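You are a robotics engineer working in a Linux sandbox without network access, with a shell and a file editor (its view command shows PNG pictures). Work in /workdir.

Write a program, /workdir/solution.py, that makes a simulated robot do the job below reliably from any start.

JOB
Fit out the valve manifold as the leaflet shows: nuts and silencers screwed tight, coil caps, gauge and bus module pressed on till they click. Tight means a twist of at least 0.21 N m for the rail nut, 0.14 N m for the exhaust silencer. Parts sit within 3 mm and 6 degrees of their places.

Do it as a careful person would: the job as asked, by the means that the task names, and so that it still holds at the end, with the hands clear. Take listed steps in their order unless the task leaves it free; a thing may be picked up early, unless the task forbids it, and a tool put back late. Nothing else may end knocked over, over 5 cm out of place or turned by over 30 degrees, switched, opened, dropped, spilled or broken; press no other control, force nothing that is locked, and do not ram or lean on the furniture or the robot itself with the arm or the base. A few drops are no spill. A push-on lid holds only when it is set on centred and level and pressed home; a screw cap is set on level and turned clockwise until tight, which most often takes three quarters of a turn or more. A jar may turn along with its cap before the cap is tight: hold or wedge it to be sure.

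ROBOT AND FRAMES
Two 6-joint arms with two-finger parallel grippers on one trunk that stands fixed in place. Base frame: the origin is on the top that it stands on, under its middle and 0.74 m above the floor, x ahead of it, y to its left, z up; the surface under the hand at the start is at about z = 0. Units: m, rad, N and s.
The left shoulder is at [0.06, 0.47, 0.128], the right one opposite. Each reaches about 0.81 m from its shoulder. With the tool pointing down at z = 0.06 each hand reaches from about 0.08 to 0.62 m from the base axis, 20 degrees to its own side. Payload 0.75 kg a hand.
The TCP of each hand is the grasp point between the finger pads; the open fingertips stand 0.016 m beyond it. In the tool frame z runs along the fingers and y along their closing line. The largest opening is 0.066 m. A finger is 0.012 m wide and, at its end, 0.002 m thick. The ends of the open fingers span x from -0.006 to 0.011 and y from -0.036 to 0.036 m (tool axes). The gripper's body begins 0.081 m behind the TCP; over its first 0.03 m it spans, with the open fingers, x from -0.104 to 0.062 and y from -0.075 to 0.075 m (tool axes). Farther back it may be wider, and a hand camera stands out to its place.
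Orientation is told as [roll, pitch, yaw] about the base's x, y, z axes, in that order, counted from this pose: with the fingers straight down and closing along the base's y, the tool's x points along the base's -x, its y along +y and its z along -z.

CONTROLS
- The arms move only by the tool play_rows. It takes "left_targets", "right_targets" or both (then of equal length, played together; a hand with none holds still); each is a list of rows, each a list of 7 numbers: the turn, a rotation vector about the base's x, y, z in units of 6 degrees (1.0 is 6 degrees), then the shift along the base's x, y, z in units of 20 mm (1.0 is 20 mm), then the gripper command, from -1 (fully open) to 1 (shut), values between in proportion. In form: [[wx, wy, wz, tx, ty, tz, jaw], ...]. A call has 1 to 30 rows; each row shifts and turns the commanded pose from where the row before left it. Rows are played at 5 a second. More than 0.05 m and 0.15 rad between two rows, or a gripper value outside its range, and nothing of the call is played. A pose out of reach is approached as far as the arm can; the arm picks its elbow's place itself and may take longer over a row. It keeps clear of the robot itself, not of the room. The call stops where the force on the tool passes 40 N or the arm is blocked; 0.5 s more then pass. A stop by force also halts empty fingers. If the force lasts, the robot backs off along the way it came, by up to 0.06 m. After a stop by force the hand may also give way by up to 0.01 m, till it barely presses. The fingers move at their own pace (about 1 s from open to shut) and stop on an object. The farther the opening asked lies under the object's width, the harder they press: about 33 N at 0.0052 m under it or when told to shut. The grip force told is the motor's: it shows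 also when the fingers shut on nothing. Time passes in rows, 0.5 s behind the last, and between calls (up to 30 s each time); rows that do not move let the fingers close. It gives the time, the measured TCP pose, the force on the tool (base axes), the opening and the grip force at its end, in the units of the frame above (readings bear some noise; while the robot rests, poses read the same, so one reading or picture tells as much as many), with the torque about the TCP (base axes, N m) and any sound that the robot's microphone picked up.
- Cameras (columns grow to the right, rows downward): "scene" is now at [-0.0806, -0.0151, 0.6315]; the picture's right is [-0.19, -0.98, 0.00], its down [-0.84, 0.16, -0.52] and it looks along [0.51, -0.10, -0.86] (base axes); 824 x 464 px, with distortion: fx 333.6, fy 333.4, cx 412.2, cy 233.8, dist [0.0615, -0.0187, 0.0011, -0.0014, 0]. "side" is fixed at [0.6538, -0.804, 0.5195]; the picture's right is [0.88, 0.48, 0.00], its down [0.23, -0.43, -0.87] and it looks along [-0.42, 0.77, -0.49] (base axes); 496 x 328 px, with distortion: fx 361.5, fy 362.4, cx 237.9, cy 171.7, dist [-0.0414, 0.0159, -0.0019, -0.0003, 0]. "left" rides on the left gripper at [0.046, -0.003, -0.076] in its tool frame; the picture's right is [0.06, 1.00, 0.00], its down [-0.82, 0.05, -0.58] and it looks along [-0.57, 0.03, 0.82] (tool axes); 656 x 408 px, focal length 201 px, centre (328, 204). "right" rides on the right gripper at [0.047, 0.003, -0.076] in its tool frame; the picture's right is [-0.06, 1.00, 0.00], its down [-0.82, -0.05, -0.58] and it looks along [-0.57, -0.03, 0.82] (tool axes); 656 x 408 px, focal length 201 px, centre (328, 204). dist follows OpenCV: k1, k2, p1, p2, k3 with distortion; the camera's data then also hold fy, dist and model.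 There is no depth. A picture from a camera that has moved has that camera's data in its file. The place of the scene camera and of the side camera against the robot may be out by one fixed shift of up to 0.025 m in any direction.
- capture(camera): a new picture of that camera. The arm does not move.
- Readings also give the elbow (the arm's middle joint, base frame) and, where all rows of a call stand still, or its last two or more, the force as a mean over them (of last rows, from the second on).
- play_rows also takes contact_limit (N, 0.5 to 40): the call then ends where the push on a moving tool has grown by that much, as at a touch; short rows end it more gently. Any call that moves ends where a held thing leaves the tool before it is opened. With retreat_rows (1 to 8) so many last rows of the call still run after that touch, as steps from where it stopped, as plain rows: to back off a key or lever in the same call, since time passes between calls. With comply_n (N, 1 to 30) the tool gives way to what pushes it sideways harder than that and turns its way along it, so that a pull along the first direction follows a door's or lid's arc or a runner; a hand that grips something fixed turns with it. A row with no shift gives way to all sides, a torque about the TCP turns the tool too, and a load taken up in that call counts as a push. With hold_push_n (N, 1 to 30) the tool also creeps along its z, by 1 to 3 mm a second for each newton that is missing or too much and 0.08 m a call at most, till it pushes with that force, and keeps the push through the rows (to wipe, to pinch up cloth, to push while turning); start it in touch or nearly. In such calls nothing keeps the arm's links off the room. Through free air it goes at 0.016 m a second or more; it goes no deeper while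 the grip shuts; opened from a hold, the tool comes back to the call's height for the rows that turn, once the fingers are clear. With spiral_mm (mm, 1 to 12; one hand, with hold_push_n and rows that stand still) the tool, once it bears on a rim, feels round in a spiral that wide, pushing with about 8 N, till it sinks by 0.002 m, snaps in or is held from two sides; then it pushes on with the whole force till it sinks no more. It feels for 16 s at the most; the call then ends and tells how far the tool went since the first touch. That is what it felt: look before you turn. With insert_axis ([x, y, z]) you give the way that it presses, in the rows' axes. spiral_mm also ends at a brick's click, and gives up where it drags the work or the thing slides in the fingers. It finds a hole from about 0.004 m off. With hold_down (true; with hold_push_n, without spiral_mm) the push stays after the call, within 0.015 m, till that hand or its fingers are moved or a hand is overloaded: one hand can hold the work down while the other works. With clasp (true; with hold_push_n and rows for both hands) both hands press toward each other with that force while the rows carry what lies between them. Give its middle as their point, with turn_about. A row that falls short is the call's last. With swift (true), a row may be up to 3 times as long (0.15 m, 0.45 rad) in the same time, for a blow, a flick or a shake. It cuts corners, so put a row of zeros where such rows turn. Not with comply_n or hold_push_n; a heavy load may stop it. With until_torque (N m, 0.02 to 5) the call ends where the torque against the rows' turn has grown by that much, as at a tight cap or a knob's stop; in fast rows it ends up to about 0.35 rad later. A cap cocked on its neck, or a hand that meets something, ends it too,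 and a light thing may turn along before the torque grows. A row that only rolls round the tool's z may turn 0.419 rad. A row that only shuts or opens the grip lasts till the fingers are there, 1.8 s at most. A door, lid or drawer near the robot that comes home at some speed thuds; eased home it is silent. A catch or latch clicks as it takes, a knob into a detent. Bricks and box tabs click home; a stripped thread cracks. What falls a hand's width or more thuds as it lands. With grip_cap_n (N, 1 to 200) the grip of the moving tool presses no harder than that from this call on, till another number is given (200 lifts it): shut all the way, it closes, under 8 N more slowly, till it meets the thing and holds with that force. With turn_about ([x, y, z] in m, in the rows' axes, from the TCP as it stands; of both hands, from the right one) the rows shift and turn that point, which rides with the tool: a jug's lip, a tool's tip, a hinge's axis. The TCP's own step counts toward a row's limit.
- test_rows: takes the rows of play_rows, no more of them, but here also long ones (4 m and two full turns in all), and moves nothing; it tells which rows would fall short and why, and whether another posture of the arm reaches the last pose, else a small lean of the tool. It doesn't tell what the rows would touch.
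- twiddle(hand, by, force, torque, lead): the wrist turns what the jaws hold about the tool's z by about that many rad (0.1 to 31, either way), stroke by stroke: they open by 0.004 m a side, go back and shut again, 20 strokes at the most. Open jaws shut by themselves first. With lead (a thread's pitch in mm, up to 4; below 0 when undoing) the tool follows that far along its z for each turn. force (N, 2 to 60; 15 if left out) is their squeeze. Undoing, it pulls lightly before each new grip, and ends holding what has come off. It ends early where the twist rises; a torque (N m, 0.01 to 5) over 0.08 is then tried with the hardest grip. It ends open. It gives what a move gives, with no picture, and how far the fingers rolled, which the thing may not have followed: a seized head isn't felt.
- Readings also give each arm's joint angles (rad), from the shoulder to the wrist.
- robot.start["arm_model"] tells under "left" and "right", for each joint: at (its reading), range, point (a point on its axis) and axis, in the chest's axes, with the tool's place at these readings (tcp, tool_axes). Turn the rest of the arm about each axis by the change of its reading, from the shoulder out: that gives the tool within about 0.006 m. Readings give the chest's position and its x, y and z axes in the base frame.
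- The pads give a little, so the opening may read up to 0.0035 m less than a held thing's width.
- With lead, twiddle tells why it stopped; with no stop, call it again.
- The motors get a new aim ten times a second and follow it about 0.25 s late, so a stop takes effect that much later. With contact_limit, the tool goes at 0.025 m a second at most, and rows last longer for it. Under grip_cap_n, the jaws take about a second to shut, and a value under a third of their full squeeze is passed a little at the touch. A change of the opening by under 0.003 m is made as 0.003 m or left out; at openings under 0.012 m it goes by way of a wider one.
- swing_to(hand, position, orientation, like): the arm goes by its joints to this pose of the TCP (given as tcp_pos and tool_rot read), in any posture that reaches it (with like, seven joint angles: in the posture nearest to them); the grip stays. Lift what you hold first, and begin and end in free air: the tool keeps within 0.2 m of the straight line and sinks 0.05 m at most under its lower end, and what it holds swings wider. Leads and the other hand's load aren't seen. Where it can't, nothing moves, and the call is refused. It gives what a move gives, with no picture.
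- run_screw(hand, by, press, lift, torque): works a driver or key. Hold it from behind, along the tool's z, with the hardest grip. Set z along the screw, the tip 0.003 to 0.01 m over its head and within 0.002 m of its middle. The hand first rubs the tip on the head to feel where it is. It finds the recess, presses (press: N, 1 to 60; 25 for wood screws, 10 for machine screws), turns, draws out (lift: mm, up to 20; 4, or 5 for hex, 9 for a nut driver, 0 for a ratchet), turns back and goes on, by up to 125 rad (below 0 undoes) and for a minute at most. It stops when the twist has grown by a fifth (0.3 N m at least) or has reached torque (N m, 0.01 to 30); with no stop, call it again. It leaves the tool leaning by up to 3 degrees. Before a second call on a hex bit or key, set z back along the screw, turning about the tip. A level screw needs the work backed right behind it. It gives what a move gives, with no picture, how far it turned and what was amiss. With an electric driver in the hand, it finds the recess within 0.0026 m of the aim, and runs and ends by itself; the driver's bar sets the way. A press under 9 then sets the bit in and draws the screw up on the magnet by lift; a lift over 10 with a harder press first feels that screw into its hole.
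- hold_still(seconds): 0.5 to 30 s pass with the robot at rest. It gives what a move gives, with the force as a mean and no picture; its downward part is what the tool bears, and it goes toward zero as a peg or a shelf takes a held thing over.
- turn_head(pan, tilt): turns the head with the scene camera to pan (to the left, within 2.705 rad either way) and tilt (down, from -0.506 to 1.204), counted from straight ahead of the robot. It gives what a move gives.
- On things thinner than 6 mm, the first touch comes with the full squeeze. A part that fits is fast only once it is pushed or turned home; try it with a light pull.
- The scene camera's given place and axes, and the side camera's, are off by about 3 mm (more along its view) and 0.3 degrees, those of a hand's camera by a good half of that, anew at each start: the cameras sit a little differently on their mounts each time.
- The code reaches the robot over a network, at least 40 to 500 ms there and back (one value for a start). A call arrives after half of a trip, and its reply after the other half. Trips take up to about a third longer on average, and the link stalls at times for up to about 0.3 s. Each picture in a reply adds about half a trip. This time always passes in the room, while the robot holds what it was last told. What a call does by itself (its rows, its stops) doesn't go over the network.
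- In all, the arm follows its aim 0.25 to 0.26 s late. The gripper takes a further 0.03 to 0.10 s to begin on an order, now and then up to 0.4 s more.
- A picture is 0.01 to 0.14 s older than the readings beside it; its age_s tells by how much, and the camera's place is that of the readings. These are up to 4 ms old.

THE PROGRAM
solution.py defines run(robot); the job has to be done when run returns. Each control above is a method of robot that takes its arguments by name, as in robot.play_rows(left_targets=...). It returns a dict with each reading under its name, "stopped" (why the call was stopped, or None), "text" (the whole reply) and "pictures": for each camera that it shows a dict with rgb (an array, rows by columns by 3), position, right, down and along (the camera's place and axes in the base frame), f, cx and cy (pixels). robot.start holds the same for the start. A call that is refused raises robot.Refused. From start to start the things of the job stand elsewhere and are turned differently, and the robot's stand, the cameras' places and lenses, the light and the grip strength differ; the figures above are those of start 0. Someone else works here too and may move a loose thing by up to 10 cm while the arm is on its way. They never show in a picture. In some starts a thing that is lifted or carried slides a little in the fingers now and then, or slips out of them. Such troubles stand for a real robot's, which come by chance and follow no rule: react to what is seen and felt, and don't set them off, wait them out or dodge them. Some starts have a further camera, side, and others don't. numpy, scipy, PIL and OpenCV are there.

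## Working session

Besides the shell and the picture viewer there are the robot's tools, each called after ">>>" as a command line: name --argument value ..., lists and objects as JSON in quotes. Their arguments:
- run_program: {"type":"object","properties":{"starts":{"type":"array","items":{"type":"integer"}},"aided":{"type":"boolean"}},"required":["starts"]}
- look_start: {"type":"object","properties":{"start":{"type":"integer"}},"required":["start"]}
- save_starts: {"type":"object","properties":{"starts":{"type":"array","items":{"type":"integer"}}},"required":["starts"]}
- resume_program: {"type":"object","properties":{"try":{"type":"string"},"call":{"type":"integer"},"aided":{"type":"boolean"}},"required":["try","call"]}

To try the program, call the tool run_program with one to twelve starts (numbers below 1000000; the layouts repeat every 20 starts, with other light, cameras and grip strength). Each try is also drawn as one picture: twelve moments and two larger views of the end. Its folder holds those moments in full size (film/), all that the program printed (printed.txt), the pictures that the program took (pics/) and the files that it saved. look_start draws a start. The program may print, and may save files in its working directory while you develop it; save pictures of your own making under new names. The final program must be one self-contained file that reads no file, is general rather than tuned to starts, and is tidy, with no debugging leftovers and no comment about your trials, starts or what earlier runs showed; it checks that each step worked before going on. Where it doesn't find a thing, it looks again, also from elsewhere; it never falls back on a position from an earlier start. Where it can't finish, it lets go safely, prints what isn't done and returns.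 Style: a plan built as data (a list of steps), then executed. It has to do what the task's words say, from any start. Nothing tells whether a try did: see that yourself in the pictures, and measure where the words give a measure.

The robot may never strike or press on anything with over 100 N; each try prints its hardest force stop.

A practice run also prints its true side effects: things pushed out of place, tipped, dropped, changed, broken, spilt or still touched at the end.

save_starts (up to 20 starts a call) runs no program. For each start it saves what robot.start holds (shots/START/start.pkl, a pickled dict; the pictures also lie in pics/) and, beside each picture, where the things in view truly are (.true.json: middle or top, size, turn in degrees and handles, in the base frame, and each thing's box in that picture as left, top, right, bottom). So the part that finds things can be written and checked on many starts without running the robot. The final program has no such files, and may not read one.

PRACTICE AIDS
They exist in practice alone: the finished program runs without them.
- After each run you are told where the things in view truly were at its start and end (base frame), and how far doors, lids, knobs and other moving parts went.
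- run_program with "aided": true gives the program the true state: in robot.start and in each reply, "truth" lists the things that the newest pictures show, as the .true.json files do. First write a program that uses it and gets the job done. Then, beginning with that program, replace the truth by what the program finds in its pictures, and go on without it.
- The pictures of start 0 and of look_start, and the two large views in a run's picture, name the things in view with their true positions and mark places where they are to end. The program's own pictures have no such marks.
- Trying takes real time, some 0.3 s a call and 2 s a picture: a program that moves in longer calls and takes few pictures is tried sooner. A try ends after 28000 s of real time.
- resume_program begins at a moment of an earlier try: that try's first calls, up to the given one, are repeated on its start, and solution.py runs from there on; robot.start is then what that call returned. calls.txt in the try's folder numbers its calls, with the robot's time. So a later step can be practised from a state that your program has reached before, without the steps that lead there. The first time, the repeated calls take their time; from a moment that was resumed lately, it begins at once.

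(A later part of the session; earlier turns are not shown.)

```bash
cd /workdir && cat src/g_bench.py src/j_fitting.py src/k_plan.py
```

```text
# ----------------------------------------------------------------------------------- the bench

@dataclass(eq=False)
class Part:
    kind: Kind
    pose: np.ndarray
    seen_from: float = 1.0
    fitted: bool = False
    missed_from: tuple = ()

    @property
    def middle(self):
        return apply(self.pose, self.kind.shape.middle)


@dataclass(eq=False)
class Seat:
    """A place for a part, as a pose in the manifold's frame.

    Coming down, the part meets it at the height entry. It then sinks to the height rest, and the
    remainder of the way it has to be pressed or screwed.
    """
    name: str
    kind: Kind
    place: np.ndarray
    entry: float = 0.0
    rest: float = 0.0


def misfit(kind, T, goal):
    """How far a part at T is from a goal pose: aside, above and turned."""
    local, (*aside, above) = inverse(goal) @ T, T[:3, 3] - goal[:3, 3]
    turn = wrap(heading(local), 2 * np.pi / kind.folds) * (kind.folds != ROUND)
    return norm(aside), above, np.hypot(lean(local), turn)


class Bench:
    """What is known of the things on the table, kept up to date from the pictures."""

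    CLOSE = 0.24
    SURE, LIKELY = 0.8, 0.55

    def __init__(self, arms, manifold, leaflet):
        self.arms = arms
        self.calibration = Calibration(arms, manifold)
        self.leaflet = inverse(manifold) @ leaflet
        self.parts = []
        self.ruled_out = []
        self.upset = {GAUGE}

    @property
    def manifold(self):
        return self.calibration.manifold

    def lying(self):
        return [part for part in self.parts if all(part is not arm.load for arm in self.arms)]

    def loose(self, kind=None):
        return [part for part in self.lying() if not part.fitted and kind in (None, part.kind)]

    def placed(self, but=None):
        """Everything that stands on the table, as (shape, pose) pairs."""
        return ([(MANIFOLD, self.manifold), (RACK, self.manifold),
                 (LEAFLET, self.manifold @ self.leaflet), (TRUNK, np.eye(4))]
                + [(part.kind.shape, part.pose) for part in self.lying() if part is not but])

    def obstacles(self, but=None):
        return self.placed(but) + [(WALLS, self.manifold)]

    def goal(self, seat):
        return self.manifold @ seat.place

    def sits(self, seat, T):
        """Whether a part at T rests in a seat."""
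        aside, above, turned = misfit(seat.kind, T, self.goal(seat))
        slack = 3 * MM + seat.kind.shape.radius / 50
        return aside < slack and above < seat.rest + 2.7 * MM and turned < 7 * DEG

    def forget(self, part):
        self.parts.remove(part)
        self.ruled_out.append(part)

    def locate(self, picture, part, freedom=leeway(3, 3)):
        """Corrects the pose of a part that may be tilted; tells whether it is there."""
        others = picture.behind_or_before(part.kind.shape, part.pose, self.placed(but=part))
        score, T = refine(picture, part.kind.shape, part.pose, others, freedom)
        log('  locate', part.kind.name, '%.2f' % score, off(T, part.pose), truth_near(part.kind.name, T[:3, 3]))  # DEV
        if score > 0.5:
            part.pose = T
        return score > 0.5

    def look(self, arm, touching=False):
        """A picture from a hand, which also tells where the hand is and how it holds its load."""
        picture = arm.picture(self.placed())
        if arm.load:
            picture.riders.append((arm.load.kind.shape, inverse(arm.mount) @ arm.hold))
        self.find_hand(arm, picture)
        if arm.load:
            picture.riders.pop()
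            self.find_load(arm, picture, touching)
        keep(picture, self, arm)  # DEV
        return picture

    def find_hand(self, arm, picture):
        """Improves the calibration if the picture shows enough of the manifold."""
        if norm(arm.tool[:2, 3] - self.manifold[:2, 3]) > 0.27:
            return
        freedom, pivot = self.calibration.freedom(arm), arm.tool[:3, 3]
        spread = norm(freedom[:3], 2) + norm(freedom[3:], 2) / 0.2
        if spread > 2 * DEG:
            turn_to_fit(picture, self.placed()[:1], min(1.2 * spread, 14 * DEG))
        sightings = [Sighting(*pair, trust=pair[0] is MANIFOLD) for pair in self.placed()]
        match(picture, sightings, freedom, pivot, spans=(9, 5) if spread > 2 * DEG else (5,))
        pivot = (picture.pose @ inverse(arm.nominal_mount))[:3, 3]
        doubt = match(picture, sightings, leeway(2, 6), pivot, spans=(3, 2))
        tw = twist_between(arm.tool, picture.pose @ inverse(arm.mount))  # DEV
        log('  hand sup %.2f ext %.0f' % (sightings[0].support, sightings[0].extent), 'innov', tw[:3] / DEG, tw[3:] / MM, 'sd', np.sqrt(np.diag(doubt))[3:] / MM * 10)  # DEV
        if sightings[0].support > 0.8 and sightings[0].extent > 150:
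            before = self.manifold
            arm.bloom += 0.3 * (picture.bloom - arm.bloom)
            self.calibration.add(arm, picture.pose, doubt)
            for part in self.parts:
                part.pose = self.manifold @ inverse(before) @ part.pose
        picture.pose, picture.bloom = arm.tool @ arm.mount, arm.bloom

    def find_load(self, arm, picture, touching):
        """Finds how the part sits in the fingers, where it may have slid or swung.

        A part that is touching its seat shows badly, so then only a clear change counts.
        """
        shape, tool = arm.load.kind.shape, arm.tool
        sliding = np.kron(np.eye(2), tool[:3, :3]) @ leeway((1, 3, 1), (1.5, 0.5, 1.2))
        others = picture.behind_or_before(shape, tool @ arm.hold, self.placed())

        def fit(T, freedom=sliding):
            sighting = Sighting(shape, T, freedom, trust=0.3)
            match(picture, [sighting] + [Sighting(*other, trust=0) for other in others])
            return sighting

        def colours(T):
            return best_turn(picture, [(shape, T)] + others, NO_TURN, 4)[0]

        def merit(sighting):
            return sighting.support ** 2 * sighting.extent * (1.35 if sighting is expected else 1)

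        best = expected = fit(tool @ arm.hold, None if touching else sliding)
        if expected.support < 0.85:
            slid = [tool @ nudge(np.r_[0, a * DEG, 0, x * MM, 0, z * MM], UP * 0.01) @ arm.hold
                    for a in range(-24, 25, 12) for x in range(-8, 9, 4) for z in range(-8, 9, 4)]
            rivals = sorted(slid, key=colours)[-4:] + [tool @ arm.hold]
            best = max(expected, *map(fit, rivals), key=merit)
        tw = twist_between(arm.hold, inverse(tool) @ best.pose)  # DEV
        log('  load sup %.2f>%.2f ext %.0f' % (expected.support, best.support, best.extent), 'change', tw[:3] / DEG, tw[3:] / MM)  # DEV
        if best.support > 0.55:
            arm.hold = inverse(tool) @ best.pose

    def overview(self, data):
        """A picture from a fixed camera, with the camera's place corrected by the manifold."""
        picture = Picture(data, placed=self.placed())
        turn_to_fit(picture, self.placed()[:1], 2.5 * DEG)
        middle = picture.pixels(self.manifold[:3, 3])
        picture.pose = camera_pose(data)
        picture.pose[:3, 3] += self.manifold[:3, 3] - picture.on_level(middle, self.manifold[2, 3])[0]
        bodies = [pair for arm in self.arms for pair in arm.body()]
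        sightings = [Sighting(*pair, trust=pair[0] is MANIFOLD) for pair in self.placed() + bodies]
        match(picture, sightings, leeway(0.3, 10), spans=(4, 2))
        picture.riders = picture.in_view(bodies)
        keep(picture, self, None)  # DEV
        return picture

    def survey(self, picture, within=2.0):
        """Checks the loose parts that a picture shows from near enough, and seeks missing ones."""
        eye = picture.pose[:3, 3]
        for part in sorted(self.loose(), key=lambda part: norm(part.middle - eye)):
            if norm(part.middle - eye) < within:
                self.check(picture, part)
        for kind in KINDS:
            if self.missing(kind):
                self.seek(picture, kind, within)

    def missing(self, kind):
        return max(kind.count - sum(part.kind is kind for part in self.parts), 0)

    def check(self, picture, part):
        """Corrects the pose of a loose part, or forgets the part if it isn't there."""
        shape, distance = part.kind.shape, norm(part.middle - picture.pose[:3, 3])
        others = picture.behind_or_before(shape, part.pose, self.placed(but=part), 0.06)
        if exposure(picture, shape, part.pose, others) < 0.6:
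            return
        score, T = best_fit(picture, shape, [part.pose], others, 0.012)
        if self.may_be_propped(picture, part.kind, part.pose) and clearance(shape, T, others) < 6 * MM:
            score, T = max((score, T), free_fit(picture, shape, T, others), key=lambda fit: fit[0])
        if self.credit(part.kind, score, T) < (self.SURE if distance < self.CLOSE else self.LIKELY):
            spot = pose(rot_z(heading(part.pose)), [*part.middle[:2], self.manifold[2, 3]])
            score, T = self.recognise(picture, part.kind, spot, others, (score, T))
        log('  check', part.kind.name, '%.2f d=%.2f' % (score, distance), T[:3, 3] / MM, 'moved', (T[:3, 3] - part.pose[:3, 3]) / MM, 'lean %.0f' % (lean(T) / DEG))  # DEV
        if score > self.LIKELY:
            if distance < max(self.CLOSE, part.seen_from):
                part.pose, part.seen_from = T, distance
        elif distance < self.CLOSE or score < 0.35:
            self.forget(part)

    def credit(self, kind, score, T):
        """A fit's score, less what speaks against a part having fallen over."""
        return score - (lean(T) > 20 * DEG) * (0.06 if kind in self.upset else 0.2)

    def may_be_propped(self, picture, kind, T):
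        """Whether a part near T may lie on or against something, and the picture can tell."""
        return kind in self.upset and norm(T[:3, 3] - picture.pose[:3, 3]) < 1.4 * self.CLOSE

    def recognise(self, picture, kind, spot, others, *fits):
        """The most credible fit of a kind of part at a spot, counting in some known fits."""
        upright = identify(picture, kind, spot, others, fallen=False)
        fits = [upright, *fits]
        close = norm(spot[:3, 3] - picture.pose[:3, 3]) < self.CLOSE
        if kind in self.upset or close and upright[0] < self.SURE:
            fits.append(identify(picture, kind, spot, others, fallen=True))
        if self.may_be_propped(picture, kind, spot) and max(score for score, _ in fits) < 0.88:
            fits.append(identify_propped(picture, kind, spot, others))
        return max(fits, key=lambda fit: self.credit(kind, *fit))

    def seek(self, picture, kind, within):
        """Adds the likeliest parts of a kind that a picture shows."""
        eye, placed, fits = picture.pose[:3, 3], self.placed(), []
        for spot in patches(picture, kind, self.manifold, placed):
            distance = norm(spot[:3, 3] - eye)
            taken = [T[:3, 3] for score, T in fits if score > 0.65]
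            if distance > self.CLOSE:
                taken += [part.middle for part in self.ruled_out if part.kind is kind]
            if distance < within and all(norm(spot[:2, 3] - p[:2]) > kind.shape.radius for p in taken):
                fits.append(self.recognise(picture, kind, spot, placed))
            if sum(score > self.SURE for score, _ in fits) >= self.missing(kind):
                break
        for score, T in sorted(fits, key=lambda fit: -fit[0]):
            part = Part(kind, T, norm(T[:3, 3] - eye))
            if score > self.LIKELY and self.missing(kind) and gap_to(part.middle[None], self.placed()) > 4 * MM:
                self.parts.append(part)
                log('  found', kind.name, '%.2f' % score, T[:3, 3] / MM, 'lean %.0f' % (lean(T) / DEG))  # DEV


# ------------------------------------------------------------------------------------- fitting

class Fitter(Handler):
    """Carries out the steps of the plan; each raises Trouble unless it is seen or felt to work."""

    PUSHES = (6, 12, 17, 22, 26, 30)
    STROKE = 4.7
    WRIST_FRICTION = 0.08
    # For each thread: its pitch, and the twist that makes it tight.
    THREADS = {NUT: (1.25 * MM, 0.21), SILENCER: (1.0 * MM, 0.14)}

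    def __init__(self, robot):
        super().__init__(robot)
        self.fitted, self.clicks_before, self.tried = {}, {}, set()

    @property
    def clicks(self):
        return sum(arm.clicks for arm in self.arms)

    def confirm(self, seat, part):
        """Notes that a part sits in a seat, if it does."""
        part.fitted = part in self.bench.parts and self.bench.sits(seat, part.pose)
        self.fitted[seat] = part
        log('  confirm', seat.name, part.fitted, off(part.pose, self.bench.goal(seat)))  # DEV
        if not part.fitted:
            del self.fitted[seat]
            raise Trouble(f"the {seat.kind.name} does not sit right on {seat.name}")

    def look_into(self, seat):
        """Looks whether an earlier try has left a part in a seat after all."""
        bench, known = self.bench, self.bench.parts
        part = Part(seat.kind, raised(bench.goal(seat), seat.rest), bench.CLOSE)
        picture = self.view(part.middle)
        bench.parts = [other for other in known if other.kind is not seat.kind
                       or norm(other.middle - part.middle) > 0.02] + [part]
        if picture and bench.locate(picture, part, leeway(1, 1)) and bench.sits(seat, part.pose):
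            self.confirm(seat, part)
        else:
            bench.parts = known
        self.tried.remove(seat)

    def set_on(self, seat):
        """Fetches a part and puts it in its seat, with a push if it is one that clicks."""
        if seat in self.tried:
            self.look_into(seat)
        for _ in range(6):
            if seat in self.fitted:
                return
            part, grasp = self.choose(seat)
            grasp = self.pick(part, grasp)
            arm, arrived = grasp.arm, grasp.seat.name == seat.name
            if arrived:
                self.tried.add(seat)
            self.insert(arm, grasp.seat)
            if arrived and seat in self.clicks_before and self.push(arm, seat):
                part.pose = self.bench.goal(grasp.seat)
                self.withdraw(arm, grasp.drop_opening)
            else:
                self.let_go(arm, grasp.drop_opening)
            if arrived:
                self.confirm(seat, part)
        raise Trouble(f"the {seat.kind.name} can't be turned the right way")

    def clicked(self, seat):
        return self.clicks > self.clicks_before[seat]

    def push(self, arm, seat):
        """Pushes down, harder and harder; tells whether the part in a seat clicks."""
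        T = raised(arm.tool, -1.5 * MM)
        for force in self.PUSHES:
            if self.clicked(seat) or not arm.follow([T], free=False, push=force):
                break
            log('   pushed', force)  # DEV
        return self.clicked(seat)

    def upright_over(self, seat, height):
        """The arm that best reaches a seat from straight above, and its tool's pose there."""
        T = raised(self.bench.goal(seat), height) @ pose(rot_z(90 * DEG) @ DOWNWARD)
        return min(self.arms, key=lambda arm: norm(T[:3, 3] - arm.shoulder)), T

    def press_on(self, seat):
        """Puts a part on and presses it till it clicks, if need be with the shut fingertips."""
        self.clicks_before.setdefault(seat, self.clicks)
        if seat not in self.fitted:
            self.set_on(seat)
        if self.clicked(seat):
            return
        top = 1 - cast([(seat.kind.shape, np.eye(4))], UP, -UP[None])[0][0] + FINGERTIP
        arm, T = self.upright_over(seat, top)
        T = arm.eased(T, FINGERTIP)
        self.travel(arm, arm.eased(raised(T, 0.03)))
        arm.set_jaw(0)
        self.bench.look(arm)
        for height in (12, 7, 4):
            arm.move(raised(T, height * MM))
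        arm.move(raised(T, -MM), free=False)
        self.push(arm, seat)
        self.withdraw(arm, 0)
        if not self.clicked(seat):
            self.inspect(seat)
            raise Trouble(f"the {seat.kind.name} does not click")

    def height_on(self, seat, arm):
        """Looks how far a screwed part still is from the end of its thread."""
        part = self.fitted[seat]
        if not self.bench.locate(self.bench.look(arm), part, leeway(0, (0.2, 0.2, 2))):
            self.withdraw(arm, arm.jaw)
            self.inspect(seat)
            raise Trouble(f"the {seat.kind.name} can't be made out")
        return part.pose[2, 3] - self.bench.goal(seat)[2, 3]

    def strokes(self, seat):
        """Grips a screwed part anew for one stroke after another; yields the arm and the turn left."""
        (*_, level), _, width, _ = seat.kind.grips[0]
        part, opening = self.fitted[seat], (width + 10) * MM
        height = part.pose[2, 3] - self.bench.goal(seat)[2, 3]
        part.pose = raised(self.bench.goal(seat), height)
        arm, _ = self.upright_over(seat, 0)

        def gripping():
            T = self.upright_over(seat, height + (level + 8) * MM)[1]
            return T @ pose(rot_z(-self.STROKE / 2 - arm.joints_for(T)[5]))

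        self.travel(arm, arm.eased(raised(gripping(), 0.035)))
        arm.set_jaw(opening)
        height = self.height_on(seat, arm)
        arm.settle(raised(gripping(), 0.026), 1.5 * MM)
        arm.move(raised(gripping(), 2 * MM), 0.01)
        for _ in range(16):
            height = self.height_on(seat, arm)
            arm.settle(gripping(), 0.6 * MM)
            log('  grip', 'height %.2f' % (height / MM), off(arm.tool, gripping()))  # DEV
            arm.set_jaw(0)
            arm.follow([raised(arm.tool, -0.5 * MM)], free=False, push=3 * (height > seat.rest - MM))
            yield arm, opening, 2 * np.pi * height / self.THREADS[seat.kind][0]
            arm.relax()
            arm.set_jaw(opening)
            arm.roll(-self.STROKE / 2 - arm.joints[5])
        self.withdraw(arm, opening)
        raise Trouble(f"the {seat.kind.name} does not get tight")

    def run_down(self, seat):
        """Screws a nut down to just short of the rail, which it would lever up if it bore alone."""
        for arm, opening, left in self.strokes(seat):
            turn = min(left - 5, self.STROKE)
            if turn < 0.5 or not arm.roll(turn, until_torque=0.15) and left < 8 or turn < self.STROKE:
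                self.withdraw(arm, opening)
                return

    def tighten(self, seat):
        """Screws a part down till it has twice withstood the twist that makes it tight."""
        stiff = 0
        for arm, opening, left in self.strokes(seat):
            if not stiff:
                turn, step = (self.STROKE, 0.4) if left > self.STROKE + 4 else (3.5, 0.12)
                if arm.roll(turn, step, until_torque=0.15):
                    continue
            stiff = stiff + 1 if self.withstands(arm, self.THREADS[seat.kind][1]) else 0
            if stiff >= 2 and left < 9:
                self.withdraw(arm, opening)
                return

    def withstands(self, arm, torque):
        """Turns on little by little; tells whether the twist gets over a torque and stays there."""
        twists = [0, 0]
        for _ in range(8):
            arm.roll(0.07)
            twists.append(arm.twist - self.WRIST_FRICTION)
            if np.mean(twists[-3:]) > torque:
                return True
        return False

    def inspect(self, *seats):
        """Looks whether the parts still sit in their seats."""
        bench, picture = self.bench, None
        for seat in sorted(seats, key=lambda seat: seat.place[0, 3]):
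            part = self.fitted[seat]
            if (picture is None or norm(part.middle - picture.pose[:3, 3]) > 0.2
                    or exposure(picture, seat.kind.shape, part.pose, bench.placed(but=part)) < 0.7):
                picture = self.view(part.middle)
            if picture and not bench.locate(picture, part, leeway(1.5, 2)):
                bench.check(picture, part)
            self.confirm(seat, part)


# ------------------------------------------------------------------------------------ the plan

def seat_for(kind, name, at, level, entry, rest=0):
    return Seat(name, kind, shift(*np.r_[at, DECK + level] * MM), entry * MM, rest * MM)


LINE_UP = (BLUE_VALVE, GREEN_VALVE, BLUE_VALVE, PLATE, GREEN_VALVE, BLUE_VALVE)
STATION_SEATS = [seat_for(kind, f"station {k + 1}", STATIONS[k], 0, 7)
                 for k, kind in enumerate(LINE_UP)]
RAIL_SEAT = seat_for(RAIL, "the studs", np.mean(STUDS, axis=0), 34, 24)
NUT_SEATS = [seat_for(NUT, f"stud {k + 1}", at, 46, 12, 8.3) for k, at in enumerate(STUDS)]
SILENCER_SEATS = [seat_for(SILENCER, f"exhaust {k + 1}", at, -9, 9, 3.7)
                  for k, at in enumerate(PORTS[1:])]
PRESSED_SEATS = [seat_for(BUS_MODULE, "the connector", np.add(CONNECTOR, (-1.1, -0.2)), 0, 7.7, 3),
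                 seat_for(GAUGE, "the gauge port", PORTS[0], -8, 8.5, 1),
                 *(seat_for(CAP, f"coil {k + 1}", (x, y + 15), 29, 8, 1)
                   for k, (x, y) in enumerate(STATIONS) if LINE_UP[k] is not PLATE)]

# Each step is an action followed by the seats that it concerns.
PLAN = [
    (Fitter.get_bearings,),
    *((Fitter.set_on, seat) for seat in STATION_SEATS),
    (Fitter.inspect, *STATION_SEATS),
    (Fitter.set_on, RAIL_SEAT),
    (Fitter.set_on, NUT_SEATS[0]),
    (Fitter.run_down, NUT_SEATS[0]),
    (Fitter.set_on, NUT_SEATS[1]),
    (Fitter.tighten, NUT_SEATS[1]),
    (Fitter.tighten, NUT_SEATS[0]),
    *((action, seat) for seat in SILENCER_SEATS for action in (Fitter.set_on, Fitter.tighten)),
    *((Fitter.press_on, seat) for seat in PRESSED_SEATS),
]
TRIES = 8


def describe(step):
    action, *seats = step
    return " ".join([action.__name__.replace("_", " "),
                     ", ".join(f"{seat.kind.name} ({seat.name})" for seat in seats)]).strip()


def attempt(fitter, action, *seats):
    """Frees the hands if need be and carries out an action; tells whether it worked."""
    log('=====', describe((action, *seats)))  # DEV
    try:
        fitter.recover()
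        action(fitter, *seats)
        return True
    except (Trouble, fitter.robot.Refused) as trouble:
        print(f"{describe((action, *seats[:1]))}: {trouble}")
        log('TROUBLE', trouble)  # DEV
        return False


def run(robot):
    robot = Spy(robot)  # DEV
    fitter, done, tries = Fitter(robot), [], Counter()
    while len(done) < len(PLAN):
        step = next(step for step in PLAN if step not in done)
        tries[step] += 1
        if tries[step] > TRIES:
            break
        if attempt(fitter, *step):
            done.append(step)
        done = [step for step in done if all(seat in fitter.fitted for seat in step[1:])]
    any(attempt(fitter, Fitter.stand_clear) for _ in range(3))
    undone = [step for step in PLAN if step not in done]
    undone = undone[:2]  # DEV
    print("Not done: " + "; ".join(map(describe, undone)) if undone else "The manifold is fitted out.")
```

```bash
cd /workdir && cat src/e_arm.py src/h_grasp.py
```

```text
# ---------------------------------------------------------------------------------------- arms

SHOULDERS = {"left": np.array([0.06, 0.47, 0.128]), "right": np.array([0.06, -0.47, 0.128])}
UPPER_ARM, FOREARM, HAND, BEND = 0.30585, 0.30002, 0.1997, 0.19596
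WIDEST, FINGERTIP = 0.066, 0.0165


class Trouble(Exception):
    """Something didn't work out; the text says what."""


def forward(shoulder, q):
    """The tool's pose at the joint angles q."""
    swivel = rot_z(q[0])
    upper, fore = q[1] + BEND, q[1] + q[2]
    wrist = [UPPER_ARM * np.sin(upper) + FOREARM * np.sin(fore), 0,
             UPPER_ARM * np.cos(upper) + FOREARM * np.cos(fore)]
    R = swivel @ rot_y(fore) @ rot_z(q[3]) @ rot_y(q[4]) @ rot_z(q[5])
    return pose(R, shoulder + swivel @ wrist + HAND * R[:, 2])


def backward(shoulder, T):
    """The joint angles for a tool pose, or for an array of them; too far a pose gets a straight arm."""
    wrist = T[..., :3, 3] - HAND * T[..., :3, 2] - shoulder
    x, y, z = np.moveaxis(wrist, -1, 0)
    cosine = (x * x + y * y + z * z - UPPER_ARM ** 2 - FOREARM ** 2) / (2 * UPPER_ARM * FOREARM)
    elbow, swivel = np.arccos(np.clip(cosine, -1, 1)), np.arctan2(y, x)
    upper = (np.arctan2(np.hypot(x, y), z)
             - np.arctan2(FOREARM * np.sin(elbow), UPPER_ARM + FOREARM * np.cos(elbow)))
    c1, s1, c2, s2 = (f(a)[..., None] for a in (swivel, upper + elbow) for f in (np.cos, np.sin))
    out, aside = c1 * T[..., 0, :3] + s1 * T[..., 1, :3], c1 * T[..., 1, :3] - s1 * T[..., 0, :3]
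    under, ahead = c2 * out - s2 * T[..., 2, :3], s2 * out + c2 * T[..., 2, :3]
    return np.stack([swivel, upper - BEND, elbow + BEND, np.arctan2(aside[..., 2], under[..., 2]),
                     np.arccos(np.clip(ahead[..., 2], -1, 1)),
                     np.arctan2(ahead[..., 1], -ahead[..., 0])], -1)


def straight(A, B, step=0.03):
    """Poses from A to B in a line, a row apart."""
    twist = twist_between(A, B)
    count = int(max(norm(twist[3:]) / step, norm(twist[:3]) / 0.12)) + 1
    return [blend(A, B, (k + 1) / count) for k in range(count)]


class Arm:
    """One arm. Its methods take and give true tool poses, not those that the motors report.

    errors holds what makes the two differ: the joints' offsets, the tilt and shift of the
    mounting, the links' bending, and the tilt and shift of the hand's camera.
    """

    ERROR_SPREADS = np.repeat([0.02, 0.06, 0.025, 0.04, 0.005, 0.002, 0.008, 0.003, 0.0015],
                              [3, 1, 1, 1, 3, 3, 4, 3, 3])
    STIFFNESS = np.array([43, 265, 227, 10.4, 37, 10.4])
    FRICTION = np.array([2.7, 7.5, 5.1, 3.3, 4.5, 3.8]) * 1e-3

    def __init__(self, robot, name):
        self.robot, self.name, self.shoulder = robot, name, SHOULDERS[name]
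        self.errors = np.zeros(len(self.ERROR_SPREADS))
        self.clicks, self.bloom = 0, BLOOM
        self.read(robot.start)
        self.nominal_mount = inverse(self.reading) @ camera_pose(robot.start["pictures"][name])
        self.drag = np.zeros(6)
        self.aim = self.aim_for(self.joints)
        self.jaw = WIDEST
        self.load, self.hold, self.dropped = None, None, None
        self.elbow_room = 0.09

    def read(self, reply):
        roll, pitch, yaw = reply[f"{self.name}_tool_rot"]
        self.reading = pose(rot_z(yaw) @ rot_y(pitch) @ rot_x(roll) @ DOWNWARD,
                            reply[f"{self.name}_tcp_pos"])
        self.joints = backward(self.shoulder, self.reading)
        self.opening = reply[f"{self.name}_opening"]
        self.force = np.array(reply[f"{self.name}_contact_force"])  # DEV
        self.twist = reply[f"{self.name}_ft_torque"][2]
        heard = str(reply.get("heard"))
        self.clicks += heard.count("snap") + heard.count("click") - heard.count("pop")
        self.reply = reply

    @staticmethod
    def offsets(q, errors):
        upper, fore, hand = np.sin([q[1] + BEND, q[1] + q[2], q[1] + q[2] + q[4]])
        return errors[:6] + [0, errors[12] * upper + errors[13] * fore, errors[14] * fore,
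                             0, errors[15] * hand, 0]

    def tool_at(self, q, errors):
        return (nudge(errors[6:12], self.shoulder)
                @ forward(self.shoulder, q + self.offsets(q, errors)))

    def mount_at(self, errors):
        return self.nominal_mount @ nudge(errors[16:], np.zeros(3))

    @property
    def tool(self):
        return self.tool_at(self.joints, self.errors)

    @property
    def mount(self):
        return self.mount_at(self.errors)

    def body(self):
        """The arm's shapes with their poses."""
        q = self.joints + self.errors[:6]
        upper = pose(rot_z(q[0]) @ rot_y(q[1]), self.shoulder)
        fore = upper @ pose(rot_y(q[2]), UPPER_ARM * rot_y(BEND)[:, 2])
        return list(zip(LINKS, (upper, fore, self.tool))) + fingers(self.tool, self.opening)

    def joints_for(self, T):
        q = backward(self.shoulder, inverse(nudge(self.errors[6:12], self.shoulder)) @ T)
        return q - self.offsets(q - self.errors[:6], self.errors)

    def aim_for(self, q, push=0.0):
        """Where to aim so that the joints get to q against weight and friction, and push down.

        drag tells for each joint which way it is turning; push is in newtons.
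        """
        upper, fore, hand = np.sin([q[1] + BEND, q[1] + q[2], q[1] + q[2] + q[4]])
        weight = 1e-3 * np.array([0, 27.7 * upper + 28.2 * fore + 4.7 * hand - 7,
                                  26.5 * fore + 3 * hand - 15.7,
                                  -12 * np.sin(q[3]) * np.sin(q[4]), 5.3 * hand, 0])
        lead = self.drag * (self.FRICTION + 0.36 * np.abs(weight)) - 0.64 * weight
        if push:
            *heights, here = (forward(self.shoulder, q + step)[2, 3] for step in 1e-4 * np.eye(7, 6))
            lead += push * (here - np.array(heights)) / 1e-4 / self.STIFFNESS
        return forward(self.shoulder, q + lead)

    def row(self, twist=np.zeros(6)):
        return [*(twist / np.repeat([6 * DEG, 0.02], 3)).tolist(), float(1 - 2 * self.jaw / WIDEST)]

    def rows_to(self, aim):
        twist, self.aim = twist_between(self.aim, aim), aim
        count = int(max(norm(twist[:3]) / 0.148, norm(twist[3:]) / 0.049)) + 1
        return [self.row(twist / count)] * count

    def outcome(self, reply):
        """Takes in the reply to a move; tells whether the move ran to its end."""
        self.read(reply)
        trace(self)  # DEV
        short = "out of reach" in reply["text"]
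        if short or "is now the measured one" in reply["text"]:
            self.aim = self.reading
        if self.load and ("left the tool" in reply["text"] or self.opening < 6 * MM):
            self.load, self.dropped = None, self.load
            raise Trouble(f"the {self.dropped.kind.name} slipped out of the fingers")
        return not (short or reply["stopped"])

    def play(self, rows, **options):
        key, batches = f"{self.name}_targets", [rows[k:k + 30] for k in range(0, len(rows), 30)]
        try:
            return all(self.outcome(self.robot.play_rows(**{key: batch}, **options))
                       for batch in batches)
        except self.robot.Refused as refusal:
            self.aim = self.aim_for(self.joints)
            raise Trouble(f"a move was refused: {refusal}") from refusal

    def swing(self, aim):
        """Sets the aim outright, which also rids it of any drift; it has to be close by."""
        R = aim[:3, :3] @ DOWNWARD
        angles = np.arctan2([R[2, 1], -R[2, 0], R[1, 0]], [R[2, 2], norm(R[:2, 0]), R[0, 0]])
        try:
            reply = self.robot.swing_to(hand=self.name, position=aim[:3, 3].tolist(),
                                        orientation=angles.tolist(),
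                                        like=list(self.reply[f"{self.name}_joint angles"]))
        except self.robot.Refused:
            return self.play(self.rows_to(aim) + [self.row()] * 3)
        self.aim = aim
        return self.outcome(reply)

    def follow(self, path, free=True, push=0.0):
        """Moves along a path of poses, which ends either in free air or against something."""
        aims, course = [], self.joints
        for q in map(self.joints_for, path):
            self.drag, course = np.clip(0.3 * self.drag + (q - course) / 2e-3, -1, 1), q
            aims.append(self.aim_for(q, push))
        rows = [row for aim in aims[:len(aims) - free] for row in self.rows_to(aim)]
        return self.play(rows) and self.swing(aims[-1]) if free else self.play(rows + [self.row()])

    def move(self, T, step=0.03, **options):
        return self.follow(straight(self.tool, T, step), **options)

    def settle(self, T, within, tries=3):
        """Moves to a pose till the tool is that near to it; tells whether it got there."""
        for left in range(tries, -1, -1):
            miss = twist_between(self.tool, T)
            if max(norm(miss[3:5]), abs(miss[5]) / 2, norm(miss[:3]) * 0.04) < within:
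                return True
            if not left or not self.move(T, 0.01):
                return False

    def strain(self, T):
        """How awkward a tool pose, or each of an array, is for the arm; over 1 is out of bounds."""
        swivel, shoulder, elbow, fore, wrist, roll = np.moveaxis(backward(self.shoulder, T), -1, 0)
        outward = -np.sin(swivel) * np.sign(self.shoulder[1])
        radius = norm(T[..., :2, 3] - HAND * T[..., :2, 2] - self.shoulder[:2], axis=-1)
        nearness = [(1.15 - elbow) / 0.3, (0.25 - radius) / 0.06, (wrist - 1.95) / 0.17,
                    (0.6 - wrist) / 0.3, (np.abs(roll) - 2.6) / 0.22,
                    1 + (-0.3 * np.sin(shoulder) * outward - self.elbow_room) / 0.04,
                    (np.abs(swivel) - 1.9) / 0.4, (np.abs(fore) - 1.5) / 0.4]
        return np.maximum(np.max(nearness, axis=0), 0)

    def eased(self, T, pivot=0.0):
        """The pose, leant about a point on its axis as far as it takes to reach it well."""
        axis, centre = unit(np.cross(UP, T[:3, 3] - self.shoulder)), apply(T, UP * pivot)
        angles = np.arange(-50, 51, 2) * DEG
        poses = np.array([nudge(np.r_[axis * a, 0, 0, 0], centre) @ T for a in angles])
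        return poses[np.argmin(np.maximum(self.strain(poses), 0.9) + 0.3 * np.abs(angles))]

    def viewpoint(self, target, distance, roll, tilt=(0, 0)):
        """A tool pose from which the camera sees a target clear of the fingers."""
        swivel = np.arctan2(*(target - self.shoulder)[1::-1])
        R = rot_z(swivel) @ rot([tilt[1], -tilt[0], 0]) @ DOWNWARD @ rot_z(roll)
        return pose(R, target - R @ (distance * rot_y(-14 * DEG)[:, 2] + self.mount[:3, 3]))

    def sweep(self, A, B, inset=0.0):
        """Poses from A to B with every joint turning evenly, drawn in by inset, and not dipping."""
        a, b = backward(self.shoulder, A), backward(self.shoulder, B)
        path = [A]
        for share in np.linspace(0, 1, 161):
            T = forward(self.shoulder, a + share * (b - a))
            T[:2, 3] -= inset * np.sin(np.pi * share) * unit(T[:2, 3] - self.shoulder[:2])
            T[2, 3] = max(T[2, 3], min(A[2, 3], B[2, 3]))
            twist = twist_between(path[-1], T)
            if norm(twist[:3]) > 0.115 or norm(twist[3:]) > 0.036:
                path.append(T)
        return path[1:] + [B]

    def route(self, start, goal, height, inset=0.0):
        """A path that rises to a height, crosses over and comes down."""
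        over = [T if T[2, 3] >= height else self.eased(shift(z=height - T[2, 3]) @ T)
                for T in (start, goal)]
        return straight(start, over[0]) + self.sweep(*over, inset) + straight(over[1], goal)

    def roll(self, angle, step=0.4, **options):
        """Rolls the tool about its own axis."""
        count, twist = int(abs(angle) / step) + 1, np.r_[self.aim[:3, 2] * angle, 0, 0, 0]
        self.aim = nudge(twist, self.aim[:3, 3]) @ self.aim
        self.drag[5] = np.sign(angle)
        return self.play([self.row(twist / count)] * count, **options)

    def relax(self):
        """Takes all push off the tool where it is."""
        self.drag[:] = 0
        self.swing(self.aim_for(self.joints))

    def set_jaw(self, opening):
        if abs(min(opening, WIDEST) - self.jaw) > MM:
            self.jaw = min(opening, WIDEST)
            self.play([self.row()])

    def picture(self, placed):
        data = self.robot.capture(camera=self.name)["pictures"][self.name]
        own = fingers(inverse(self.mount), self.opening)
        return Picture(data, self.tool @ self.mount, own, placed, self.bloom)


class Calibration:
    """Fits the arms' errors and the manifold's place to the views that the hands had of it."""

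    PLACE_FREEDOM = np.diag([0, 0, 0.3 * DEG, 0.012, 0.012, 0.002])[:, 2:]
    SCATTER = np.diag([0.05 * DEG] * 3 + [0.2 * MM] * 3) ** 2

    def __init__(self, arms, rough):
        self.arms, self.rough, self.manifold = arms, rough, rough
        self.size = len(Arm.ERROR_SPREADS)
        self.state = np.zeros(2 * self.size + self.PLACE_FREEDOM.shape[1])
        self.covariance = np.eye(len(self.state))
        self.views = []

    def slots(self, arm):
        first = self.arms.index(arm) * self.size
        return np.r_[first:first + self.size, 2 * self.size:len(self.state)]

    def place(self, values):
        return nudge(self.PLACE_FREEDOM @ values, self.rough[:3, 3]) @ self.rough

    def expected(self, arm, q, values):
        """The pose against the manifold of a frame that rides with the camera, near the TCP."""
        errors = values[:self.size] * Arm.ERROR_SPREADS
        return (inverse(self.place(values[self.size:])) @ arm.tool_at(q, errors)
                @ arm.mount_at(errors) @ inverse(arm.nominal_mount))

    def linearised(self, arm, q):
        values = self.state[self.slots(arm)]
        T = self.expected(arm, q, values)
        slopes = [twist_between(T, self.expected(arm, q, values + step)) / 1e-3
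                  for step in np.eye(len(values)) * 1e-3]
        return values, T, np.array(slopes).T

    def freedom(self, arm):
        """The twists about the TCP by which the arm's camera is now in doubt."""
        slopes = np.kron(np.eye(2), self.manifold[:3, :3]) @ self.linearised(arm, arm.joints)[2]
        covariance = self.covariance[np.ix_(self.slots(arm), self.slots(arm))]
        return np.linalg.cholesky(4 * slopes @ covariance @ slopes.T + 12 * self.SCATTER)

    def add(self, arm, camera, doubt):
        """Takes in that the arm's camera was seen to be at a pose, with a covariance."""
        turn = np.kron(np.eye(2), self.manifold[:3, :3])
        seen = inverse(self.manifold) @ camera @ inverse(arm.nominal_mount)
        weight = np.linalg.inv(2 * turn.T @ doubt @ turn + self.SCATTER)
        self.views.append([arm, arm.joints, seen, weight, self.linearised(arm, arm.joints)])
        for _ in range(3):
            self.refit()
        self.manifold = self.place(self.state[2 * self.size:])
        for each in self.arms:
            each.errors = self.state[self.slots(each)][:self.size] * Arm.ERROR_SPREADS

    def refit(self):
        information, gradient = np.eye(len(self.state)), -self.state
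        for view in self.views:
            arm, q, seen, weight, (values, _, _) = view
            slots = self.slots(arm)
            if norm(self.state[slots] - values) > 0.5:
                view[-1] = self.linearised(arm, q)
            values, expected, slopes = view[-1]
            miss = twist_between(expected, seen) - slopes @ (self.state[slots] - values)
            if view is not self.views[-1]:
                weight = weight / (1 + miss @ weight @ miss / 25)
            information[np.ix_(slots, slots)] += slopes.T @ weight @ slopes
            gradient[slots] += slopes.T @ weight @ miss
        self.covariance = np.linalg.inv(information)
        self.state = self.state + self.covariance @ gradient


# -------------------------------------------------------------------------------------- grasps

@dataclass
class Grasp:
    """How an arm takes a part to a seat; hold is the part's pose in the tool frame."""
    arm: Arm
    width: float
    hold: np.ndarray
    pick: np.ndarray
    pick_opening: float
    seat: Seat
    drop_opening: float
    cost: float


def hand_gap(tool, opening, placed):
    """How near the gripper comes to the table or to any of the placed shapes."""
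    points = apply(tool, HAND_POINTS + HAND_SIDES * opening)
    table = (points[:, 2] - HAND_MARGINS).min()
    return table if table < -2 * MM else min(gap_to(points, placed, HAND_MARGINS), table)


def awkwardness(arm, tools):
    """A cost for each of an array of tool poses; infinite where the arm can't work so."""
    strain, slant = arm.strain(tools), np.arccos(np.clip(-tools[..., 2, 2], -1, 1))
    usable = (strain < 1) & (slant < 62 * DEG) & (np.abs(tools[..., 2, 1]) < 0.5)
    roll = backward(arm.shoulder, tools)[..., 5]
    cost = strain ** 2 + slant + slant ** 2 + 8 * np.abs(tools[..., 2, 1]) + 0.02 * roll ** 2
    return np.where(usable, cost, np.inf)


class Planner:
    """Works out how to take one part to a seat, if need be by way of other places."""

    PITCHES = (*range(-180, 180, 15), -52, -38, -8, 8, 38, 52)
    # Beside a wall the fingers come in canted; the part lines up with them as they shut.
    CANTS = np.array([0, -9, 9, -18, 18]) * DEG
    # By how many mm each finger may stand off the part, the room that it then needs, and the cost.
    PICK_SPARES = ((9, 2.0, 0), (6, 1.5, 0.4), (3.5, 1, 1.2), (2.5, -1, 6))
    DROP_SPARES = ((5, 2.0, 0), (3.5, 1, 0.2), (2.5, 0, 1))
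    EASY, HOPELESS = 4, 50

    def __init__(self, bench, part):
        self.bench, self.part, self.kind = bench, part, part.kind
        self.placed, self.known = bench.obstacles(but=part), {}
        self.turns = self.kind.twins(np.eye(4))
        holds = []
        for (place, axis, width, dislike), flip, pitch, depth in itertools.product(
                self.kind.grips, (0, 180), self.PITCHES, (8, 12)):
            R = rot_z((flip + 90 * (axis != "y")) * DEG) @ DOWNWARD @ rot_y(pitch * DEG)
            canted = [pose(R @ rot_x(cant), np.array(place) * MM)
                      @ shift(z=-(depth + abs(cant) * (width / 2 + 4)) * MM) for cant in self.CANTS]
            holds.append((canted, width * MM, dislike + depth / 4 - 2))
        self.tools, self.widths, self.dislikes = map(np.array, zip(*holds))

    def room_to_open(self, tool, width, spares):
        """The widest opening for which the fingers have room, and a cost for having little."""
        key = (tool.round(4) + 0.0).tobytes(), spares
            self.known[key] = None, np.inf
            shut = hand_gap(tool, width, self.placed)
            for spare, least, cost in spares:
                opening = min(width + 2 * spare * MM, WIDEST)
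                if shut > least * MM and hand_gap(tool, opening, self.placed) > least * MM:
                    self.known[key] = opening, cost
                    break

    def roomiest(self, tools, costs, width, spares, limit):
        """The cost, index and opening of the cheapest of some tool poses, counting their room."""
        best = np.inf, None, None
        for k in np.argsort(costs):
            if costs[k] >= min(limit, best[0]):
                break
            opening, extra = self.room_to_open(tools[k], width, spares)
            if costs[k] + extra < best[0]:
                best = costs[k] + extra, k, opening
        return best

    def grasp(self, start, seats, limit=HOPELESS):
        """The easiest way to take the part from a pose to one of some seats, or None."""
        seats = self.twins(seats)
        picks = (start @ self.turns @ self.tools[:, :, None]).reshape(len(self.tools), -1, 4, 4)
        drops = np.array([self.bench.goal(seat) for seat in seats]) @ self.tools[:, :1]
        best = None
        for arm in self.bench.arms:
            travel = 0.1 * norm(picks[..., :3, :] - arm.tool[:3], axis=(-2, -1))
            pick_costs = awkwardness(arm, picks) + travel + self.dislikes[:, None]
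            for tool in self.part.missed_from:
                pick_costs += norm((picks - tool)[..., :3, :] * [1, 1, 1, 8], axis=(-2, -1)) < 0.3
            drop_costs = 1.5 * awkwardness(arm, drops)
            bounds = pick_costs.min(1) + drop_costs.min(1)
            for hold in np.argsort(bounds):
                if bounds[hold] >= limit:
                    break
                width = self.widths[hold]
                cost, pick, pick_opening = self.roomiest(
                    picks[hold], pick_costs[hold], width, self.PICK_SPARES, limit)
                extra, drop, drop_opening = self.roomiest(
                    drops[hold], drop_costs[hold], width, self.DROP_SPARES, limit - cost)
                if cost + extra < limit:
                    limit = cost + extra
                    held = inverse(self.tools[hold, 0])
                    best = Grasp(arm, width, held, picks[hold, pick], pick_opening, seats[drop],
                                 drop_opening, limit)
        return best

    def twins(self, seats):
        return [replace(seat, place=seat.place @ turn) for seat in seats for turn in self.turns]

    @cached_property
    def free_spots(self):
        """Some clear places on the table: between the arms, and in easy reach of each."""
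        level = self.bench.manifold[2, 3]
        grid = np.mgrid[0.1:0.5:0.02, -0.44:0.45:0.02, level:level + 1].reshape(3, -1).T
        probes = grid + UP * 4 * MM
        room = np.min([shape.distance(apply(inverse(T), probes)) for shape, T in self.placed], 0)
        cramped = 3 * np.maximum(0.055 - room + min(self.kind.shape.radius, 0.05), 0)
        ranges = np.array([norm((grid - arm.shoulder)[:, :2], axis=1) for arm in self.bench.arms])
        spots = []
        for cost in (ranges.max(0), *(np.abs(ranges - 0.38) + 0.2 * np.abs(grid[:, 1]))):
            cost = np.where(room > 0.04, cost + cramped, np.inf)
            for _ in range(2):
                if np.isfinite(cost.min()):
                    spots.append(grid[cost.argmin()])
                    cost[norm(grid - spots[-1], axis=1) < 0.07] = np.inf
        return [inverse(self.bench.manifold) @ shift(*spot) for spot in spots]

    def on_table(self, rests, angles):
        """Seats on the table in which the part has room."""
        seats = [Seat("the table", self.kind, spot @ pose(rot_z(angle * DEG)) @ rest)
                 for spot in self.free_spots for rest in rests for angle in angles]
        return [seat for seat in seats
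                if clearance(self.kind.shape, self.bench.goal(seat), self.placed) > 0.01]

    @cached_property
    def stands(self):
        """Seats in which the part can be set down upright; one with a stem needs a hole."""
        if not self.kind.stem:
            return self.on_table(self.kind.rests[:1], range(0, 360 // self.kind.folds, 30))
        holes = [np.r_[at, RACK_TOP] * MM for at in RACK_HOLES]
        others = [part.middle for part in self.bench.lying() if part is not self.part]
        return [Seat("the rack", self.kind, shift(*hole - UP * self.kind.stem), self.kind.stem)
                for hole in holes
                if all(norm((p - apply(self.bench.manifold, hole))[:2]) > 0.04 for p in others)]

    @cached_property
    def beds(self):
        """Seats in which the part can be laid down in other ways."""
        return self.on_table(self.kind.rests[1:], range(0, 360, 45))

    def by_way_of(self, stops, seats, limit=HOPELESS):
        """The first grasp of the easiest way to some seats that leads over one of some stops."""
        best = None
        for stop in stops if seats else ():
            first = self.grasp(self.part.pose, [stop], limit)
            second = first and self.grasp(self.bench.goal(stop), seats, limit - first.cost)
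            if second:
                limit = first.cost + second.cost
                best = replace(first, cost=limit)
        return best

    def first_move(self, seat):
        """The grasp with which to begin taking the part to a seat, or None."""
        direct = self.grasp(self.part.pose, [seat])
        if direct and direct.cost < self.EASY:
            return direct
        return (self.by_way_of(self.stands, [seat], direct.cost - 1 if direct else self.HOPELESS)
                or direct
                or self.by_way_of(self.beds, [seat] + self.stands[::2])
                or self.by_way_of(self.beds[::3], self.beds[::7]))

    def spare_seat(self, arm):
        """A seat in which an arm can leave the part as it now holds it, and the opening there."""
        for seats in map(self.twins, (self.stands, self.beds)):
            tools = np.array([self.bench.goal(seat) @ inverse(arm.hold) for seat in seats])
            costs = awkwardness(arm, tools) if seats else []
            for k in np.argsort(costs)[:np.isfinite(costs).sum()]:
                opening, _ = self.room_to_open(tools[k], arm.opening + 2 * MM, self.DROP_SPARES)
                if opening:
                    return seats[k], opening
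        raise Trouble(f"there is nowhere to leave the {self.kind.name}")
```

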